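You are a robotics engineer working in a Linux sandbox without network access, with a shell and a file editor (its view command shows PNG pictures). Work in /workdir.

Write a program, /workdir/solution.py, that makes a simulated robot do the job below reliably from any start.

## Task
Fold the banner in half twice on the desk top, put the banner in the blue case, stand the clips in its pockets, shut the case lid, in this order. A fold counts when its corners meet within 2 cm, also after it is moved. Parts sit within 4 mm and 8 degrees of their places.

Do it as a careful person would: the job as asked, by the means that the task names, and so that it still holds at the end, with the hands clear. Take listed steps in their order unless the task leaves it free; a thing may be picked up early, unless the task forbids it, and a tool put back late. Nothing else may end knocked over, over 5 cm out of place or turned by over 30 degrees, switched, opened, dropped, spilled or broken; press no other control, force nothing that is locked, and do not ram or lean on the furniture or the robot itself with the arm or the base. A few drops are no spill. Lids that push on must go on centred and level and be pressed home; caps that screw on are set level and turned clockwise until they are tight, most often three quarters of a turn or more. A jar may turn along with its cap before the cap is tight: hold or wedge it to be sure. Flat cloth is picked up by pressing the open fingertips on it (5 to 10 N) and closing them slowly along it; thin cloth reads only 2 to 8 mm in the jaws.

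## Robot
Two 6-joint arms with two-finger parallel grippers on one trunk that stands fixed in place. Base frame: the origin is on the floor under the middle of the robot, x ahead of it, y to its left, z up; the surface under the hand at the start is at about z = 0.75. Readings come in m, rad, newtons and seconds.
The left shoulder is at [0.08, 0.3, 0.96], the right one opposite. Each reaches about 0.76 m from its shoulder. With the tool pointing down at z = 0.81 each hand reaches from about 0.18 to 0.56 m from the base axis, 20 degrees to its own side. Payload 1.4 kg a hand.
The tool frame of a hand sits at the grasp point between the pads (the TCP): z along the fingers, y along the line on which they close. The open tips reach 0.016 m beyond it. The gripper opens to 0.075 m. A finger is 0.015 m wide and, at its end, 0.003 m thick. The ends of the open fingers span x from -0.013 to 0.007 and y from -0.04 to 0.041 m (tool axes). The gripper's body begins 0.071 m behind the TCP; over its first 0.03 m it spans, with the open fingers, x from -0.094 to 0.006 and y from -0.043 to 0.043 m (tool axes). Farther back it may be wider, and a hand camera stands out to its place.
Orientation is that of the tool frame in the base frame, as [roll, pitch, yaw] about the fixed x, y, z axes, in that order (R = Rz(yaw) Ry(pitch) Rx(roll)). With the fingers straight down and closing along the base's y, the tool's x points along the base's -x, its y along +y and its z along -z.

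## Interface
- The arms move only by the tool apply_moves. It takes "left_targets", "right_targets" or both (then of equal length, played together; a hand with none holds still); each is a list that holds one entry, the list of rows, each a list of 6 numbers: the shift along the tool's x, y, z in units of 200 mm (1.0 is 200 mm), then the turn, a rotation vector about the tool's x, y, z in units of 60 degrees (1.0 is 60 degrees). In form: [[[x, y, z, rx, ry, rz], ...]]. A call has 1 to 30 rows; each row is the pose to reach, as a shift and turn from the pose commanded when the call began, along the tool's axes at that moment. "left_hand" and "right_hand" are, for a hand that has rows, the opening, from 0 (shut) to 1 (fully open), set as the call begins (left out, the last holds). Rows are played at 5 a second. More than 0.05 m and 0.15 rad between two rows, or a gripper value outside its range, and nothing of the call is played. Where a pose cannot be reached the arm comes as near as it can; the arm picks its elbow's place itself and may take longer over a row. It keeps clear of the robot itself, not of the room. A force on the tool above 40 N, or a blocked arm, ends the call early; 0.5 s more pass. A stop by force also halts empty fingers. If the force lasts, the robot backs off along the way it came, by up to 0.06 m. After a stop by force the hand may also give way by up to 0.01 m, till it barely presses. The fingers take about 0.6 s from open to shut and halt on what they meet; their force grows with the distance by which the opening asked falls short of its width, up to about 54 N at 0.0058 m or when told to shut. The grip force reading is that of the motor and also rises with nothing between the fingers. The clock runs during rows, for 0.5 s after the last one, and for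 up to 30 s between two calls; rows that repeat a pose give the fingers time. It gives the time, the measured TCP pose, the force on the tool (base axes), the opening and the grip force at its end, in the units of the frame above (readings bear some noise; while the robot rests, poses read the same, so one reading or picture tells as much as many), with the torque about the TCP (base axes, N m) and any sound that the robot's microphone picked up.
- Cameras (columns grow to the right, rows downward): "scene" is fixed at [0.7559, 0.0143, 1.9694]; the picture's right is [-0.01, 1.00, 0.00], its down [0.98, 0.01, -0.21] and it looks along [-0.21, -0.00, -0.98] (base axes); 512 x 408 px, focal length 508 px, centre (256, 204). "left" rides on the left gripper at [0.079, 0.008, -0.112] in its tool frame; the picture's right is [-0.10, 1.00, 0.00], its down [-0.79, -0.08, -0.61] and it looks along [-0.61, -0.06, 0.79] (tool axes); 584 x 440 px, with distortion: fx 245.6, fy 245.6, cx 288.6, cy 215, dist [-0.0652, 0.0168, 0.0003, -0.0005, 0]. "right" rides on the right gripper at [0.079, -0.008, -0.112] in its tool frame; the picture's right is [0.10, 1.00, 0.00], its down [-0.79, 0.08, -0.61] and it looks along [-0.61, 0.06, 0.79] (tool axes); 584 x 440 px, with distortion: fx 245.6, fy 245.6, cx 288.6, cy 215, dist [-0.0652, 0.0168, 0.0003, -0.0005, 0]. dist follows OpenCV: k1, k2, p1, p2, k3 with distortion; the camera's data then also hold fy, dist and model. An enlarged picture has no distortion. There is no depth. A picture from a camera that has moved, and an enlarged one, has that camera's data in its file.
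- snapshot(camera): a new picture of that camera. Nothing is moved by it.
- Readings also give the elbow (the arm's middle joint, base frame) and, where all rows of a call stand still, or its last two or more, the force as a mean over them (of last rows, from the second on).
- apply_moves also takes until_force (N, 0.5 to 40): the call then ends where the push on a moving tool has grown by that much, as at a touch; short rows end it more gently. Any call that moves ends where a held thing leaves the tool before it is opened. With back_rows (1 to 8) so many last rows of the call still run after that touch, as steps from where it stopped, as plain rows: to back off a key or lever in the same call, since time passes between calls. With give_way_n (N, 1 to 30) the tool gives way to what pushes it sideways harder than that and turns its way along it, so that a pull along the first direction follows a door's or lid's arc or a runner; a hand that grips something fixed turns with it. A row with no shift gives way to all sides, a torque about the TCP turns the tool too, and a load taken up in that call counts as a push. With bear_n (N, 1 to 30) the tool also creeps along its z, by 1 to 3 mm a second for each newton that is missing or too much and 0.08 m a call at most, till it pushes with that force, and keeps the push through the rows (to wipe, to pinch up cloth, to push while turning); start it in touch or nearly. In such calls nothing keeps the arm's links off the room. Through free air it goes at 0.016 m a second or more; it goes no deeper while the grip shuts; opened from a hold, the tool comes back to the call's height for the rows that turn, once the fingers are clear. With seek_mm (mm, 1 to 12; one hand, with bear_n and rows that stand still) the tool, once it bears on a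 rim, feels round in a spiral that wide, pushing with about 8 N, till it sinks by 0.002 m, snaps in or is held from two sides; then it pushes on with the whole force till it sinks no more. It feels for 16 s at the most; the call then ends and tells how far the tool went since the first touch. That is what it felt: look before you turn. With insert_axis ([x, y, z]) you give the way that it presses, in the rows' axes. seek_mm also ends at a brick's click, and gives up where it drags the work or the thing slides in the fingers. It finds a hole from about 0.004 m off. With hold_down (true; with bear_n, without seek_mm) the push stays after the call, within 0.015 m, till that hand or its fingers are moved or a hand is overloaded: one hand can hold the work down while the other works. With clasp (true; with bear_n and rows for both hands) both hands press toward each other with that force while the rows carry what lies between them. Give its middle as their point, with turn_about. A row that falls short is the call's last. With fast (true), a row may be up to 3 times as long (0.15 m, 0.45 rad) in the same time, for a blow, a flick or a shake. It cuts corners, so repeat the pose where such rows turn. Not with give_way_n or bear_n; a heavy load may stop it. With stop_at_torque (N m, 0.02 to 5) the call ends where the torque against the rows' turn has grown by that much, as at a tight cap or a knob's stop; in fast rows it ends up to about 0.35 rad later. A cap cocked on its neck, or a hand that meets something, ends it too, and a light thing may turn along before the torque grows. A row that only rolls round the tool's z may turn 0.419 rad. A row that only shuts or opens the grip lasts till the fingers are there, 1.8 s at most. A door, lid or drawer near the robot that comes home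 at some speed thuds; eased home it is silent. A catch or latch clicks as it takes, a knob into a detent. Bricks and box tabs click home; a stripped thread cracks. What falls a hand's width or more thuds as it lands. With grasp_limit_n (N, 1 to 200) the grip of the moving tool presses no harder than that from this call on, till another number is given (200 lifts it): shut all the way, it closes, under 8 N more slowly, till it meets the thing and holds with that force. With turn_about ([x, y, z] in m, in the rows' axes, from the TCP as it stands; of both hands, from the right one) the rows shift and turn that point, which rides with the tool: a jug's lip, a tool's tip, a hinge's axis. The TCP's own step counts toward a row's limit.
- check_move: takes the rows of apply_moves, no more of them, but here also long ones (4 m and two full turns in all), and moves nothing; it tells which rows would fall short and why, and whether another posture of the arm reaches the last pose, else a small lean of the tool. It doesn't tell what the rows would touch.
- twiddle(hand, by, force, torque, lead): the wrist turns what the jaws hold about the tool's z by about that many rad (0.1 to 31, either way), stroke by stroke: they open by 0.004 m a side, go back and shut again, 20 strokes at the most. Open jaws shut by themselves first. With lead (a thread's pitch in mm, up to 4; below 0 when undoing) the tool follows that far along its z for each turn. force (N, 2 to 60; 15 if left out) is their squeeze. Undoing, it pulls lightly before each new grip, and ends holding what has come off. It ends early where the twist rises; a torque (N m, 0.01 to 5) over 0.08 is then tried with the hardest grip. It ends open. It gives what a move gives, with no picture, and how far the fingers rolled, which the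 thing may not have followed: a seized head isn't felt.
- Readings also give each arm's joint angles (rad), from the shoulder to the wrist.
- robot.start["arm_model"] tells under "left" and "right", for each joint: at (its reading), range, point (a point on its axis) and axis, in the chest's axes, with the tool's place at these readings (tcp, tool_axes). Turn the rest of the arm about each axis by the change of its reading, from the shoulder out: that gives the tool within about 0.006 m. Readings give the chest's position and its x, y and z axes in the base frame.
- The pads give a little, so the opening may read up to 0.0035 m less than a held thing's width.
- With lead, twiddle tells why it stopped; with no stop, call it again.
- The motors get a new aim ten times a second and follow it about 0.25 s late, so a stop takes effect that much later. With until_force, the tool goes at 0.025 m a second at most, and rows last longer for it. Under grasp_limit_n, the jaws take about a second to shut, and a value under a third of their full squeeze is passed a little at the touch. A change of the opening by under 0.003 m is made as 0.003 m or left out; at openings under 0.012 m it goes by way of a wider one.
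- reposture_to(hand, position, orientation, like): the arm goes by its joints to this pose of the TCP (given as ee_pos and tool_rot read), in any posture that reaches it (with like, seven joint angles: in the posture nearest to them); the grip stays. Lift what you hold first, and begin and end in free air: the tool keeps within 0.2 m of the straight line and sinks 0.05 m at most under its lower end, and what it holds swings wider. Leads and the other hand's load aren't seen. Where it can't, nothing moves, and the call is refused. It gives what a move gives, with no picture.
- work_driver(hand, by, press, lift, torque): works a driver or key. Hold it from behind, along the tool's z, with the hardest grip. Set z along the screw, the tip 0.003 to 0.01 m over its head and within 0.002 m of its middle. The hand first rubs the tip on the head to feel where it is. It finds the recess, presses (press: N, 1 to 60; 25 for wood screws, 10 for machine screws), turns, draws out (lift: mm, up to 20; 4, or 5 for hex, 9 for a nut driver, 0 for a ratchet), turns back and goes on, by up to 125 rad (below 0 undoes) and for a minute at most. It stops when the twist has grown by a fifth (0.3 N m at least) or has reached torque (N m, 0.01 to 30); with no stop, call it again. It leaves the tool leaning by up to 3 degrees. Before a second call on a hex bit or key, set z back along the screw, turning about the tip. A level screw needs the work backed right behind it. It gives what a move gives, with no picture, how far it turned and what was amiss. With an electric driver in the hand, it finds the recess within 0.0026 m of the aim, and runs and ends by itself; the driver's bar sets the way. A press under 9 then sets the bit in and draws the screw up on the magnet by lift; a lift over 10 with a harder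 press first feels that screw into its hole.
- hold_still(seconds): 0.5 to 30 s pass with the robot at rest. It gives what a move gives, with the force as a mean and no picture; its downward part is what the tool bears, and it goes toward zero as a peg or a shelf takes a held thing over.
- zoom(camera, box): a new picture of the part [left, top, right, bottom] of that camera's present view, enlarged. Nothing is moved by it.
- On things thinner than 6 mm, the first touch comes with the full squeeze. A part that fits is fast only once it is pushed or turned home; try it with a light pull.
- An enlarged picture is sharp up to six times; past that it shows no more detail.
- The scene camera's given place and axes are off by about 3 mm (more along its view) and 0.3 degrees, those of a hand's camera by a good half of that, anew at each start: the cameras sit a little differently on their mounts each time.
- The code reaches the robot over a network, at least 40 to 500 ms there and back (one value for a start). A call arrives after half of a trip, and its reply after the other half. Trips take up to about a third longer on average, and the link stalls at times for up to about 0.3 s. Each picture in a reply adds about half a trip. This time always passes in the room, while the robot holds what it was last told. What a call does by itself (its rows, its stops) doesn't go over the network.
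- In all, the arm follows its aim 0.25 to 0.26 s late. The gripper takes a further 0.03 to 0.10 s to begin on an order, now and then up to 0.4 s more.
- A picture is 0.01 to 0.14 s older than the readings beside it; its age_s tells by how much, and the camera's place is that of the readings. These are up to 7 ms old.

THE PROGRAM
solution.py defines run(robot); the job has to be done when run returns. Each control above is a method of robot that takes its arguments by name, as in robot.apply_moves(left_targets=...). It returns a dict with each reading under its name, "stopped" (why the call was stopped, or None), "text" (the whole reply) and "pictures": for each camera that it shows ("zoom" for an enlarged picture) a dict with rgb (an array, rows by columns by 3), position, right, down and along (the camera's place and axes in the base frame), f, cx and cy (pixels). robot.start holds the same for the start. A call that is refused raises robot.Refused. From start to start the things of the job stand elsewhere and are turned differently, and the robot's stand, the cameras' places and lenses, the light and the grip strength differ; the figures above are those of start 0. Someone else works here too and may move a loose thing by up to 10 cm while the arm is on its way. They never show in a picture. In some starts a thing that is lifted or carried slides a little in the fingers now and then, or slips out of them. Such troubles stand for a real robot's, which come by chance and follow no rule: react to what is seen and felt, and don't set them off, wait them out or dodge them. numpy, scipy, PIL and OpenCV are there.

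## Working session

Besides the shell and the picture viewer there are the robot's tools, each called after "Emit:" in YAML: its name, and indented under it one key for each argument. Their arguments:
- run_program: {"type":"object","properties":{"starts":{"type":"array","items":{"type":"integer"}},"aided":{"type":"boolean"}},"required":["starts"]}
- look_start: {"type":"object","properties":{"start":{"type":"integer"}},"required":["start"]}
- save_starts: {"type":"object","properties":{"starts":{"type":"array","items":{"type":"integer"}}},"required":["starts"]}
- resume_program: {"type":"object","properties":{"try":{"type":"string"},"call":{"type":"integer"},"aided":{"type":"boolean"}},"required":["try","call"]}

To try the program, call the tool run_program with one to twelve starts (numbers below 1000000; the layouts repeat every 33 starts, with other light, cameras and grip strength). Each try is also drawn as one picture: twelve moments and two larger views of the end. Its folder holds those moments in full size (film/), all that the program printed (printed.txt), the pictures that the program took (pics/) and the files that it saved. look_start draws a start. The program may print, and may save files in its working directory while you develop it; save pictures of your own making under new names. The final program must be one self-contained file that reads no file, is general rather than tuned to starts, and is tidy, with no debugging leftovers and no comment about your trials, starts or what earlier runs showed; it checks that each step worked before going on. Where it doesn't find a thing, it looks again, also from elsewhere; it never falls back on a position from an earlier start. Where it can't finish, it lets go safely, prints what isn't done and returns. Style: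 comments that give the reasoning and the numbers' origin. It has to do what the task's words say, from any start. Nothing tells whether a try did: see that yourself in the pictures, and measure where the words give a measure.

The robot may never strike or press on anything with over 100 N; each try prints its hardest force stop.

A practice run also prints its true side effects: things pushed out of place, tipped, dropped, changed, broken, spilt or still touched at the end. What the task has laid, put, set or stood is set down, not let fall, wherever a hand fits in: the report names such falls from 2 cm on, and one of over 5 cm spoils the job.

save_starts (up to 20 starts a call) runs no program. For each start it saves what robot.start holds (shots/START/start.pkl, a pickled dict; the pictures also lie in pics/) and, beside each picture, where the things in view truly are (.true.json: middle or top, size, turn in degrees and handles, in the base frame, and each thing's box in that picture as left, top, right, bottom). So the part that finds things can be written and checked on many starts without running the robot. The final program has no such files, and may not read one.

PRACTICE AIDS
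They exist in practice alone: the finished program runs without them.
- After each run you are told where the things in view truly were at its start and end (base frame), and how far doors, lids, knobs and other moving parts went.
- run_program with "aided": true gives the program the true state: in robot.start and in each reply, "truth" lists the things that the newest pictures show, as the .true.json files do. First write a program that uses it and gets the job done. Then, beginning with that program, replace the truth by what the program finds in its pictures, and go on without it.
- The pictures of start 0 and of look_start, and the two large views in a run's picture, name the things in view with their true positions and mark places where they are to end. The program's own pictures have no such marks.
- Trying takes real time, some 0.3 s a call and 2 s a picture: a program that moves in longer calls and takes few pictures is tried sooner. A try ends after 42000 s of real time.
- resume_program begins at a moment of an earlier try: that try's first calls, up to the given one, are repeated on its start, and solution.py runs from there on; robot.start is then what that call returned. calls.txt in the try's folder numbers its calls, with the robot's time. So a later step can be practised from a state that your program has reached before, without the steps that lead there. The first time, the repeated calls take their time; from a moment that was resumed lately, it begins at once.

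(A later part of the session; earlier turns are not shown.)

```bash
cd /workdir; cat src/65_stow.py src/70_clips.py
```

```text
# ---------------------------------------------------------------------------------------------
# Putting the banner in the case
# ---------------------------------------------------------------------------------------------

STOW_HEIGHT = 0.108
TAIL = 0.18  # how much of the packet trails behind the fingers
TAIL_Y = 0.097  # where the packet's corners come to lie: it is 0.21 m long, in a case of 0.25 m


class Stower(Folder):
    """Takes the packet by the middle of its crease, all layers together, and draws it into the case."""

    def way_in(self, grip):
        """Poses that draw the packet over the wall and down to the floor.

        The hand stays high till the tail has dropped off the rim: lower, the tail would stand up against the wall and flip over.
        It keeps the tilt of its grip, as a tilt would steer the cloth aside.
        """
        case = self.case
        axes = yawed(case.yaw) @ turn([0.2, 0, 0]) @ tool(0, grip.tilt)
        start, rest = case.local(fingertips(grip.pose(0)))[1], TAIL_Y - TAIL
        stations = [(max(start - 0.06, 0.18), 0.075), (0.14, STOW_HEIGHT), (CASE_INSIDE - 0.92 * TAIL, STOW_HEIGHT),
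                    (rest + 0.01, 0.06), (rest, 0.028), (rest, CASE_FLOOR + 0.012)]
        return [(case.point([BAY_X, y, height]) - TIP * axes[:, 2], axes) for y, height in stations]

    def draw_in(self, grip):
        if not self.eyes.check_case(self.case):
            self.eyes.find_case(self.eyes.scene())
        grip.height -= 0.003
        # If need be the outer layer will do, as the inner one lies within it all the way.
        self.shut_on(grip)
        if self.holds("right") and not self.arms.go("right", *self.way_in(grip), speed=[0.1] * 2 + [0.06] * 4) and self.holds("right"):
            dbg_hover(self, 'right'); dbg_spread(self, 'inside', Lane(self.case.place, 0))
            self.release({"right": -0.4 * across(heading(self.case.yaw))}, 0.04)

    def look_at_case(self, *heights):
        """The banner in the case and beside it as if it lay at each of these heights, with its outline in the case's frame."""
        self.park()
        self.locate_case()
        low, high = self.case.place - 0.16, self.case.place + [0.16, 0.28]
        camera = self.eyes.desk(low, high)
        views = [BannerView(camera, low, high, height) for height in heights]
        return [(view, (view.line - self.case.place) @ yawed(self.case.yaw)[:2, :2]) for view in views]

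    def is_stowed(self):
        """Whether the banner lies within the rim and clear of the pockets, with its layers still on one another."""
        (view, outline), (_, at_rim) = self.look_at_case(CASE_FLOOR + LAYER, CASE_RIM)
        dbg_view(view, self)
        if not view.found:
            return False
        packet = Sheet(view, self.case.yaw - np.pi / 2)
        # When there is no time for another attempt, a doubtful fold is better than none.
        most_apart = PACKET_APART if self.arms.state["time"] < PATIENCE - 200 else 2 * PACKET_APART
        log('STOWED x', mm([outline[:, 0].min(), outline[:, 0].max()]), 'y', mm([outline[:, 1].min(), outline[:, 1].max()]), 'rim', mm(np.abs(at_rim).max(0)))
        dbg_fold(self, 3, packet, SHORT / 2, LONG / 2, most_apart); dbg_stowed(self)
        return (outline[:, 0].min() > DIVIDER_X[0] - 0.006 and np.abs(at_rim).max() < CASE_HALF + 0.004
                and packet.is_neat(SHORT / 2, LONG / 2, most_apart))

    def take_out(self):
        """Lift the banner back onto the desk if any of it is in the case. Returns whether it was."""
        for attempt in range(4):
            [(view, outline)] = self.look_at_case(CASE_FLOOR + LAYER)
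            if np.abs(outline).max(1).min(initial=1) > CASE_HALF + 0.01:
                return attempt > 0
            # The hand fits in the middle of the bay, and beside the case.
            x, y, _ = np.moveaxis(self.case.local(view.chart.points), -1, 0)
            free = (abs(x - 0.015) < 0.05) & (abs(y) < 0.06) | (abs(x) < 0.08) & (y > CASE_HALF + 0.07)
            depth = ndimage.distance_transform_edt(view.mask) * free
            place, ahead = view.chart.points[np.unravel_index(depth.argmax(), depth.shape)][:2], heading(self.case.yaw)
            tip = Tip.side(place - PLEAT_INSET * ahead, ahead)
            if depth.max() > 0 and self.pinch(Pinch("right", tip, self.case.yaw, 0.3, ON_TIP)):
                # High enough for the banner to hang clear of the walls, should it fall open.
                self.arms.go("right", *(upright("right", at(place + [-0.05, aside], 0.45), self.case.yaw) for aside in (0, 0.3)))
            self.let_go()
        raise Trouble("the banner lies badly in the case and would not come out")

    def stow(self, grip):
        """Returns whether the packet is in the case. If it is not, the banner is on the desk."""
        self.draw_in(grip)
        if not self.holds("right") and self.is_stowed():
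            return True
        self.let_go()
        self.take_out()
        return False

    def pack(self, make_room):
        """Spread, fold twice and stow. Whichever of these goes wrong, the banner is spread out anew."""
        folded = False
        while True:
            sheet = self.spread(make_room, folded)
            self.locate_case()
            strip = self.fold_once(sheet)
            grip = strip and self.fold_again(strip)
            if grip and self.stow(grip):
                return
            folded = not grip
# ---------------------------------------------------------------------------------------------
# The clips
# ---------------------------------------------------------------------------------------------

CLIP_GRIP_HEIGHT = 0.016  # of the fingertips over the clip's foot: they stay above the pockets' frame
CLIP_HOVER = 0.045  # from here the hand camera sees all of the clip past the fingers
CLIP_PACE = 0.25  # a clip that slips out at this speed is too slow to topple
# A pocket leaves 1.2 mm a side and the arm hits a place to about 2 mm, so the clip goes in leaning, one corner first.
# Across and along the pocket: the lean, how far from the far walls the corner enters, how far past them the hand aims.
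POCKET_LEAN, POCKET_ENTRY, POCKET_OVER = np.array([0.2, 0.16]), 0.005, np.array([0.007, 0.01])
POCKET_PRESS = 0.003  # the hand aims this far under what the clip rides on


class Hold:
    """A way for a hand to hold a clip: the hand's yaw and tilt, and the clip's yaw against the hand's."""

    def __init__(self, hand, yaw, tilt, twist, opening):
        self.hand, self.yaw, self.tilt, self.twist, self.opening = hand, yaw, tilt, twist, opening
        self.high = 0.0  # how much higher than planned the fingers took it

    def pose(self, place, yaw, rise=0.0):
        """The hand's pose when the held clip stands at a place. Tilted fingers reach a little past its middle."""
        axes = tool(yaw, self.tilt)
        past, lower = (0.006 * self.tilt, 0.004) if self.tilt else (-0.003, 0.0)
        return at(place + past * heading(yaw), CLIP_GRIP_HEIGHT - lower + rise) - TIP * axes[:, 2], axes


class PocketView:
    """A pocket and the held clip as one picture shows both, so that the errors of arm and camera drop out.

    The seat is the shift of the clip's foot from the TCP and its turn, in the tool's axes.
    """

    def __init__(self, floor, axes, seat):
        self.floor, self.axes, self.seat = floor, axes, seat

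    def foot(self, pose):
        """Where the clip's foot is against the pocket's floor when the hand has this pose."""
        return (pose[0] + pose[1] @ self.seat[:3] - self.floor) @ self.axes

    def pose(self, yaw, shift, height, lean=(0, 0)):
        """The hand's pose with the clip's foot this far from the pocket's floor, and its top leaning that way."""
        axes = self.axes @ turn(np.append(across(lean), 0)) @ tool(yaw) @ turn(-self.seat[3:])
        return self.floor + self.axes @ np.append(shift, height) - axes @ self.seat[:3], axes


class ClipHands(Crew):
    """Picks clips up, moves them about the desk and stands them in the pockets."""

    def __init__(self, arms, eyes):
        super().__init__(arms, eyes)
        self.others, self.outline = [], np.zeros((0, 2))  # the clips and the banner that a hand has to keep off

    def survey(self, count):
        """The clips on the desk; if the scene camera shows fewer than so many, the hands' cameras look too."""
        self.park()
        clips = self.eyes.clips()
        for camera in self.other_views() if len(clips) < count else ():
            clips += [new for new in self.eyes.clips(camera)
                      if new.match > 0.6 and all(norm(new.place - clip.place) > 0.035 for clip in clips)]
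            if len(clips) >= count:
                break
        return clips

    def room(self, hand, pose, opening):
        """How far fingers, gripper and camera stay from the case and from what lies on the desk, taken as 35 mm high."""
        fingers = [[x, side * (opening / 2 + 0.006), 0.008, 0.007] for side in (-1, 1) for x in (-0.008, 0.003)]
        spheres = np.vstack([fingers, HAND_SPHERES[[0, 1, 2, 3, 8, 9]]])
        middles = pose[0] + spheres[:, :3] @ pose[1].T
        things = np.vstack([self.outline] + [other.solid().edges()[0][:, :2] for other in self.others])
        level = np.linalg.norm(middles[:, None, :2] - things, axis=-1).min(1, initial=1)
        gaps = np.hypot(level, np.maximum(middles[:, 2] - DESK_Z - 0.035, 0)) - spheres[:, 3]
        return min(gaps.min(), self.case.clearance(hand, pose), off_trunk(hand, pose))

    def hold_for(self, hand, clip, then=None):
        """The best way to take a clip, with which the hand can also stand it at the place then; None if there is none.

        The right hand takes it as the pockets need it: upright and across its width.
        """
        out, best, least = outward(hand, clip.place), None, np.inf
        ways = product(range(4), (0, -0.25, 0.25, -0.5, 0.5), np.arange(0, 0.91, 0.1))
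        for quarter, off, tilt in ways if hand == "left" else product((0, 2), [0], [0]):
            yaw = out + wrap(clip.yaw + quarter * np.pi / 2 + off - out)
            cost = 1.2 * (quarter % 2) + 4 * abs(off) + 2 * tilt + 0.3 * abs(yaw - out)
            if cost > least or abs(yaw - out) > MOST_TWIST:
                continue
            width = 2 * (CLIP_HALF[0] * abs(np.sin(yaw - clip.yaw)) + CLIP_HALF[1] * abs(np.cos(yaw - clip.yaw)))
            hold = Hold(hand, yaw, tilt, quarter * np.pi / 2, width + (0.01 if clip.foot > 0 else 0.018))
            poses = [hold.pose(clip.place, yaw)] + ([] if then is None else [hold.pose(then, outward(hand, then))])
            if min(joint_room(hand, *pose, elbow=0) for pose in poses) > 0.05:
                cost += 200 * max(0.0, 0.008 - self.room(hand, poses[0], hold.opening)) - 4 * min(joint_room(hand, *poses[0]) - 0.1, 0)
                if cost < least:
                    best, least = hold, cost
        return best

    def sight(self, hand, clip):
        """The clip nearest to an expected one as the hand's camera shows it, or None."""
        camera = self.eyes.from_hand(hand)
        patches = [patch for patch in orange_patches(camera) if norm(patch[0] - clip.place) < 0.15]
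        if not patches:
            return None
        _, mask = min(patches, key=lambda patch: norm(patch[0] - clip.place))
        seen = min(fit_clips(camera, mask, clip.foot, 0.005), key=lambda seen: norm(seen.place - clip.place))
        log('sight', hand[0], mm(seen.place - clip.place), round(np.degrees(seen.yaw)), 'foot', mm(seen.foot), round(seen.match, 2))
        return seen if seen.match > 0.45 else None

    def pick(self, hand, clip, then=None):
        """Returns the hold, or None if the clip wasn't got. It may have been moved meanwhile, so the hand looks first."""
        arms = self.arms
        for _ in range(3):
            self.others = [other for other in self.others if norm(other.place - clip.place) > 0.022]
            hold = self.hold_for(hand, clip, then)
            if hold is None:
                return None
            self.travel({hand: within_reach(hand, hold.pose(clip.place, hold.yaw, CLIP_HOVER))}, {hand: hold.opening}, wait=1)
            seen = self.sight(hand, clip)
            if seen is None:
                return None
            turned = wrap(seen.yaw - clip.yaw, np.pi)
            if norm(seen.place - clip.place) < 0.02 and abs(turned) < 0.25:
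                break
            clip = Clip(*seen.place, seen.yaw, clip.foot)
        else:
            return None
        hold.yaw += turned
        arms.go(hand, within_reach(hand, hold.pose(seen.place, hold.yaw, seen.foot + 0.025)), speed=0.1, wait=1)
        lag = (arms.aim[hand][0] - arms.pose(hand)[0])[:2]
        arms.go(hand, hold.pose(seen.place + lag, hold.yaw, seen.foot), speed=0.06)
        log('pick', hand[0], mm(seen.place), 'yaw', round(np.degrees(hold.yaw)), 'tilt', round(hold.tilt, 1), 'twist', round(hold.twist, 1), 'off', mm(arms.pose(hand)[0] - hold.pose(seen.place, hold.yaw, seen.foot)[0]))
        arms.grip({hand: 0.0}, grasp_limit_n=30)
        hold.high = arms.pose(hand)[0][2] - hold.pose(seen.place, hold.yaw, seen.foot)[0][2]
        log('gap', arms.gap(hand))
        if self.has_clip(hand):
            return hold
        arms.grip({hand: hold.opening})
        return None

    def has_clip(self, hand):
        return 0.019 < self.arms.gap(hand) < 0.05

    def put(self, hold, place, yaw):
        """Stand the held clip on the desk, with the hand at the given yaw. Returns whether it came along."""
        arms, hand = self.arms, hold.hand
        if self.travel({hand: within_reach(hand, hold.pose(place, yaw, 0.02))}, height=0.09, pace=CLIP_PACE):
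            arms.grip({hand: 0.0})
        if not self.has_clip(hand):
            return False
        # Aiming a little into the desk, the soft arm makes sure that the clip stands before the fingers open.
        arms.go(hand, within_reach(hand, hold.pose(place, yaw, 0.012)), hold.pose(place, yaw, hold.high - 0.005), speed=[0.15, 0.05])
        log('put', hand[0], mm(place), 'off', mm(arms.pose(hand)[0] - hold.pose(place, yaw, hold.high)[0]), arms.state[hand + '_force'])
        arms.grip({hand: hold.opening})
        arms.go(hand, within_reach(hand, hold.pose(place, yaw, 0.04)), speed=0.12)
        return True

    def clear_lane(self):
        """Move the clips that stand where the banner has to be spread into a row at the desk top's left end."""
        side, moved = self.eyes.first_case.place[1], False
        for _ in range(8):
            clips = self.survey(len(POCKET_YS))
            self.outline = self.eyes.banner().line[::5]
            inside = [clip for clip in clips if clip.place[1] < side + 0.72
                      and (clip.place[0] < self.edge + 0.4 or np.linalg.norm(self.outline - clip.place, axis=1).min(initial=1) < 0.05)]
            if not inside:
                break
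            clip = max(inside, key=lambda clip: clip.place[1] - clip.place[0])
            self.others = [other for other in clips if other is not clip]
            spots = [np.array([self.edge + x, side + y]) for y in (0.785, 0.86) for x in np.arange(0.045, 0.34, 0.01)]
            spot = next(spot for spot in spots if all(norm(spot - other.place) > 0.068 for other in self.others))
            hold = self.pick("left", clip, spot)
            if hold:
                self.put(hold, spot, outward("left", spot))
            moved = True
        self.outline = self.outline[:0]
        return moved

    def set_out(self, hold):
        """Stand the held clip where the right hand can take it upright. Returns it, or None if it was lost."""
        best, least = None, np.inf
        for x, y in product(np.arange(0.05, 0.3, 0.02), np.arange(0.21, 0.6, 0.02)):
            place = np.array([self.edge + x, self.case.place[1] + y])
            cost = max(norm(place - ARM_ROOT["right"]) - 0.42, 0) * 20 + norm(place - ARM_ROOT[hold.hand])
            if cost < least and all(norm(place - other.place) > 0.085 for other in self.others):
                # Its length is to point toward the right arm, as far as the hand's yaw allows.
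                out = outward(hold.hand, place)
                yaw = out + np.clip(wrap(outward("right", place) + hold.twist - out, np.pi), hold.tilt - 1.3, 1.3 - hold.tilt)
                pose = hold.pose(place, yaw)
                if joint_room(hold.hand, *pose) > 0.1 and self.room(hold.hand, pose, hold.opening) > 0.01:
                    best, least = (place, yaw), cost
        return Clip(*best[0], best[1] - hold.twist) if self.put(hold, *best) else None

    def view_pocket(self, pocket, seat):
        """What the right hand's camera shows of a pocket and the held clip, or None."""
        camera, (point, axes) = self.eyes.from_hand("right"), self.arms.pose("right")
        case = self.eyes.case_from("right", camera)
        if case is None:
            return None
        screen = CASE_BODY.placed(*case).as_screen()
        seat, _, match = fit_edges(lambda v: (CLIP.placed(point + axes @ v[:3], axes @ turn(v[3:]) @ POINTING_DOWN) + screen, camera),
                                   seat, [0.003, 0.002, 0.002, 0.01, 0.04, 0.01], orangeness(camera.rgb), (14, 7, 4, 3), camera.hidden)
        view = PocketView(case[0] + case[1] @ [POCKET_X, pocket, CASE_FLOOR], case[1], seat)
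        log('  seat', (seat[:3] * 1000).round(1), np.degrees(seat[3:]).round(1), round(match, 2), 'off', mm(view.foot((point, axes))))
        dbg_pocket(self, pocket)
        return view if match > 0.35 else None

    def insert(self, hold, pocket, yaw):
        """Stand the clip that the right hand holds in a pocket; yaw is the hand's against the case. Returns whether it is in."""
        arms = self.arms
        seat = np.array([-0.003, 0, TIP + CLIP_GRIP_HEIGHT + hold.high, 0, 0, 0])
        above = self.case.point([POCKET_X, pocket, seat[2] + CASE_RIM + 0.012]), tool(self.case.yaw + yaw)
        if self.travel({"right": above}, height=0.095, wait=1, pace=CLIP_PACE):
            return False
        view = self.view_pocket(pocket, seat)
        # Leaning away from the case's near wall and toward its middle keeps the fingers off the walls.
        way, half = np.array([1.0, -np.sign(pocket)]), np.array(CLIP_HALF[::-1])
        lean, entry, over = POCKET_LEAN * way, -POCKET_ENTRY * way, POCKET_OVER * way
        # The foot's heights at which the low corner is on the floor, level with the frame, and the high edges rest on the frame.
        down = half @ POCKET_LEAN
        level = down + FRAME_TOP - CASE_FLOOR
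        deep, shallow = np.sort(level - (half + POCKET_HALF - POCKET_ENTRY) * POCKET_LEAN)
        # The low corner dips in; sliding on, it meets the pocket's two walls, and the high edges slip off the frame.
        steps = [(entry, shallow, lean), ([over[0], entry[1]], deep, lean), (over * [0.7, 1], deep - 0.002, lean),
                 (0.0012 * way, down, lean), (0 * way, 0, 0 * lean)]
        for attempt in range(4):
            if view is None:
                return False
            if attempt:
                arms.go("right", view.pose(yaw, [0, 0], level + 0.015), speed=0.06)
            arms.go("right", view.pose(yaw, entry, level + 0.012, lean), view.pose(yaw, entry, level + 0.005, lean), speed=0.04, wait=1)
            view = self.view_pocket(pocket, view.seat)
            if view is None:
                return False
            lag = arms.aim["right"][0] - arms.pose("right")[0]
            for shift, height, leaning in steps:
                point, axes = view.pose(yaw, shift, height - POCKET_PRESS, leaning)
                if arms.go("right", (point + lag, axes), speed=0.025):
                    break
            log('  in', mm(view.foot(arms.pose("right"))), arms.state['right_force'])
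            if self.has_clip("right") and view.foot(arms.pose("right"))[2] < 0.004:
                arms.grip({"right": 0.031})
                arms.go("right", raised(arms.aim["right"], 0.05), speed=0.08)
                dbg_seated(self, pocket)
                return True
        return False

    def stand_clips(self):
        """Each clip goes from the left hand over the desk to the right one, which alone reaches all pockets."""
        for _ in range(12):
            self.park()
            self.locate_case()
            filled, astray = self.eyes.clips_at_case()
            # The hand faces the way that its wrist turns most easily, and has the filled pockets behind it.
            side = 1 if outward("right", self.case.point([POCKET_X, 0, 0])) > self.case.yaw else -1
            empty = [pocket for pocket in POCKET_YS[::side] if pocket not in filled]
            if not empty:
                return
            self.others = astray or self.survey(len(empty))
            if not self.others:
                raise Trouble("a clip is not to be seen")
            clip = min(self.others, key=lambda clip: norm(clip.place - ARM_ROOT["right"]))
            if not astray and norm(clip.place - ARM_ROOT["right"]) > 0.46:
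                hold = self.pick("left", min(self.others, key=lambda clip: norm(clip.place - ARM_ROOT["left"])))
                clip = hold and self.set_out(hold)
                self.park()
            hold = clip and self.pick("right", clip)
            if hold and not self.insert(hold, empty[0], side * np.pi / 2) and self.has_clip("right"):
                self.set_out(hold)
        raise Trouble("not all clips would go into the pockets")
```

```bash
cd /workdir; cat src/30_bannerview.py; cat dev/touch.py; ls shots | head -50
```

```text
# ---------------------------------------------------------------------------------------------
# Seeing the banner
# ---------------------------------------------------------------------------------------------

LONG, SHORT = 0.42, 0.297  # the banner's sides, measured where it lay flat


class Tip:
    """A pointed place of the banner's outline, with the two edges that leave it."""

    def __init__(self, place, edges, index=0):
        self.place, self.edges, self.index = place, edges, index
        self.inward = unit(edges[0] + edges[1])
        self.angle = float(np.arccos(np.clip(edges[0] @ edges[1], -1, 1)))
        self.lack = 0.0  # by how much the cloth falls short of it

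    @classmethod
    def square(cls, place, inward):
        return cls(place, [heading(bearing(inward) + side * np.pi / 4) for side in (-1, 1)])

    @classmethod
    def side(cls, place, inward):
        """A place on a straight edge."""
        tip = cls(place, [-across(inward), across(inward)])
        tip.inward = inward
        return tip


class BannerView:
    """The banner's outline on the desk and the tips of that outline, from one picture."""

    def __init__(self, camera, low, high, height=0.002):
        self.camera = camera
        self.chart = chart = Chart(low, high, height)
        self.tint = camera.sample(np.where(camera.hidden, 0, purpleness(camera.rgb)), chart.points)
        self.hidden = cv2.dilate(camera.sample(camera.hidden.astype(np.uint8), chart.points, 1), disc(4))
        self.hidden[[0, 1, -2, -1]] = self.hidden[:, [0, 1, -2, -1]] = 1
        ground = cv2.morphologyEx((self.tint > 0.3).astype(np.uint8), cv2.MORPH_OPEN, disc(1))
        # The print is too pale to tell from the floor by itself, but it is never far from the ground colour.
        mask = ground | (cv2.morphologyEx(ground, cv2.MORPH_CLOSE, disc(11)) & (self.tint > 0.06))
        labels, count = ndimage.label(ndimage.binary_fill_holes(cv2.morphologyEx(mask, cv2.MORPH_CLOSE, disc(2))))
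        sizes = np.bincount(labels.ravel(), minlength=2)[1:]
        self.mask = labels == 1 + sizes.argmax()
        self.area = sizes.max() * chart.cell**2
        self.found = self.area > 4e-4
        self.tips, self.line = [], np.zeros((0, 2))
        if self.found:
            self.middle = chart.points[self.mask][:, :2].mean(0)
            self.line = self._even(chart.outline(self.mask))
            self.seen = chart.read(self.hidden, self.line) == 0
            self.tips = self._find_tips()

    @staticmethod
    def _even(line):
        """The outline smoothed and with one point for each millimetre."""
        line = ndimage.gaussian_filter1d(line, 1.5, axis=0, mode="wrap")
        line = np.vstack([line, line[:1]])
        run = np.append(0, np.cumsum(np.linalg.norm(np.diff(line, axis=0), axis=1)))
        steps = np.arange(0, run[-1], 0.001)
        return np.column_stack([np.interp(steps, run, line[:, k]) for k in (0, 1)])

    def _find_tips(self):
        line = self.line
        ahead, behind = np.roll(line, -18, 0) - line, np.roll(line, 18, 0) - line
        opening = (np.arctan2(behind[:, 1], behind[:, 0]) - np.arctan2(ahead[:, 1], ahead[:, 0])) % (2 * np.pi)
        sharpest = (opening == ndimage.minimum_filter1d(opening, 31, mode="wrap")) & (opening < np.radians(140))
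        return [self._tip_at(index) for index in np.flatnonzero(sharpest & self.seen)]

    def _tip_at(self, index):
        sides = [self.line[(index + sign * np.arange(5, 26)) % len(self.line)] for sign in (1, -1)]
        edges = [unit(side[10:].mean(0) - side[:10].mean(0)) for side in sides]
        tip = Tip(self.line[index], edges, index)
        if tip.angle > np.radians(150):
            tip.inward = across(unit(edges[0] - edges[1]))
        return tip

    def tip_toward(self, direction):
        """The place of the outline that sticks out farthest in a direction."""
        index = int(np.argmax(self.line @ direction))
        return min([tip for tip in self.tips if norm(tip.place - self.line[index]) < 0.012] or [self._tip_at(index)],
                   key=lambda tip: tip.angle)

    def straight(self, index, steps):
        """A point of the line that fits the outline these steps on from an index, and its direction."""
        part = self.line[(index + steps) % len(self.line)]
        way = np.linalg.svd(part - part.mean(0), full_matrices=False)[2][0]
        return part.mean(0), way * np.sign(way @ (part[-1] - part[0]))

    def corner_toward(self, direction):
        """The corner farthest in a direction, placed where its two edges would meet even if it is turned in."""
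        corner = self.tip_toward(direction)
        for _ in range(2):
            (first, onward), (second, back) = (self.straight(corner.index, sign * np.arange(28, 86)) for sign in (1, -1))
            if abs(onward @ back) < 0.9:
                place = first + onward * np.linalg.solve(np.column_stack([onward, -back]), second - first)[0]
                gaps = np.linalg.norm(self.line - place, axis=1)
                corner = Tip(place, [onward, back], int(gaps.argmin()))
                corner.lack = max(0.0, -cv2.pointPolygonTest(self.line.astype(np.float32), tuple(map(float, place)), True))
        return corner

    def along_edge(self, corner, sign, distance):
        """The place on the outline that far from a corner, counterclockwise if the sign is 1."""
        order = (corner.index + sign * np.arange(len(self.line))) % len(self.line)
        index = order[np.argmax(np.linalg.norm(self.line[order] - corner.place, axis=1) >= distance)]
        return Tip.side(self.line[index], across(self.straight(index, np.arange(-22, 41) * sign)[1] * sign))

    def printed(self, lane, aheads, lefts):
        """The share of the banner that shows print in this part of a lane."""
        local = lane.local(self.chart.points[..., :2] - lane.origin)
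        part = (cv2.erode(self.mask.astype(np.uint8), disc(4)) > 0) & (self.hidden == 0)
        for axis, (low, high) in enumerate((aheads, lefts)):
            part &= (low < local[..., axis]) & (local[..., axis] < high)
        return (self.tint[part] < 0.3).sum() / (part.sum() + 100)


class Lane:
    """A strip of the desk along which the banner is drawn out; its trailing edge comes to rest at the origin."""

    def __init__(self, origin, slant, cost=0.0):
        self.origin, self.slant, self.cost = np.array(origin), slant, cost
        self.ahead, self.left = heading(slant), across(heading(slant))

    @classmethod
    def behind(cls, tips):
        """The lane that starts at an end of the banner, given as its left and right tip."""
        return cls((tips[0].place + tips[1].place) / 2, bearing(tips[0].place - tips[1].place) - np.pi / 2)

    def point(self, ahead, left=0.0):
        return self.origin + ahead * self.ahead + left * self.left

    def local(self, way):
        return np.stack([way @ self.ahead, way @ self.left], -1)

    def sides(self, ahead, width):
        """The places that far ahead on the left and the right edge of a cloth in the lane."""
        return [Tip.side(self.point(ahead, side * width / 2), -side * self.left) for side in (1, -1)]

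    def ends(self, depth, left=0.0):
        """The places on the far and the near edge of a cloth in the lane."""
        return [Tip.side(self.point(depth, left), -self.ahead), Tip.side(self.point(0, left), self.ahead)]


class Sheet(Lane):
    """The banner as a lane of about the given slant that starts between its two near corners."""

    def __init__(self, view, slant):
        way = Lane([0, 0], slant)
        self.view, self.near = view, [view.corner_toward(0.8 * side * way.left - way.ahead) for side in (1, -1)]
        lane = Lane.behind(self.near)
        super().__init__(lane.origin, lane.slant)
        self.width = norm(self.near[0].place - self.near[1].place)
        local = self.local(view.line - self.origin)
        self.extent = np.ptp(local, axis=0)
        # The depth in each of five strips, which a layer that sticks out adds to.
        strips = [local[abs(local[:, 1] - share * self.width) < 0.06 * self.width, 0] for share in (0.4, 0.2, 0, -0.2, -0.4)]
        self.depths = np.array([np.ptp(strip) if len(strip) else 0.0 for strip in strips])
        self.depth = float(np.median(self.depths))
        log('sheet', mm(self.origin), round(self.slant, 2), 'w', mm(self.width), 'd', mm(self.depths), 'ext', mm(self.extent), 'corners', [(mm(c.lack), round(np.degrees(c.angle))) for c in self.near], 'A', round(view.area, 3))

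    def apart(self, width, depth):
        """How far apart the corners of a fold of this size lie, by its outline.

        A layer that sticks out sideways adds as much to the width, a longer one half as much to the depth.
        Blur takes a millimetre or two off the width.
        """
        return np.hypot(max(self.extent[1] - width + 0.001, 0), 2 * max(self.depths.max() - depth - 0.001, 0))

    def is_neat(self, width, depth, most_apart):
        """Whether it is such a fold, with whole corners that meet. A crease that stands up takes some off the depth."""
        return (self.apart(width, depth) < most_apart and max(corner.lack for corner in self.near) < 0.003 + most_apart / 2
                and self.width > width - 0.012 and self.depths.min() > depth - 0.018)

    def on_sides(self, distance):
        """The places on the left and the right edge that far from the near corners."""
        return [self.view.along_edge(corner, sign, distance) for corner, sign in zip(self.near, (-1, 1))]

    def widths(self):
        """Those of its far and its near edge."""
        far = [self.view.corner_toward(0.8 * side * self.left + self.ahead).place for side in (1, -1)]
        return np.array([norm(far[0] - far[1]), self.width])

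    def midline(self):
        """The lane right across its middle, and the depth there. Both are taken just beside it, where no ridge stands."""
        local = self.local(self.view.line - self.origin)
        near, far = np.percentile(local[abs(abs(local[:, 1]) - 0.035) < 0.015, 0], [25, 75])
        return Lane(self.point(near), self.slant), far - near
exec(open('/workdir/dev/lib.py').read())
def log(*x): pass
class E: pass
for n in range(33):
    T=json.load(open(f'/workdir/shots/{n}/pics/000_scene.true.json'))['things']
    l=[x for x in T if x['name']=='case lid'][0]; e=E(); e.case=e.first_case=Case(l['pivot'][0]-.131,l['pivot'][1],0)
    cam=load(f'/workdir/shots/{n}/pics/000_scene.png'); v=BannerView(cam,np.array([.15,-.35]),np.array([.85,.85]))
    clips=[Clip(*x['centre'][:2],np.radians(x['yaw']),0.0) for x in T if 'clip' in x['name']]
    c=ClipHands(None,e); c.outline=v.line[::5]; out=[]
    for k in clips:
        d=np.linalg.norm(v.line-k.place,axis=1).min()
        if d<.05:
            c.others=[o for o in clips if o is not k]; h=c.hold_for('left',k)
            out.append((mm(k.place-e.case.place+[.175,0]),mm(d),h and mm(c.room('left',h.pose(k.place,h.yaw),h.opening))))
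    if out: print(n,len(clips),out)
0
1
10
11
12
13
14
15
16
17
18
19
2
20
21
22
23
24
25
26
27
28
29
3
30
31
32
4
5
6
7
8
9
```

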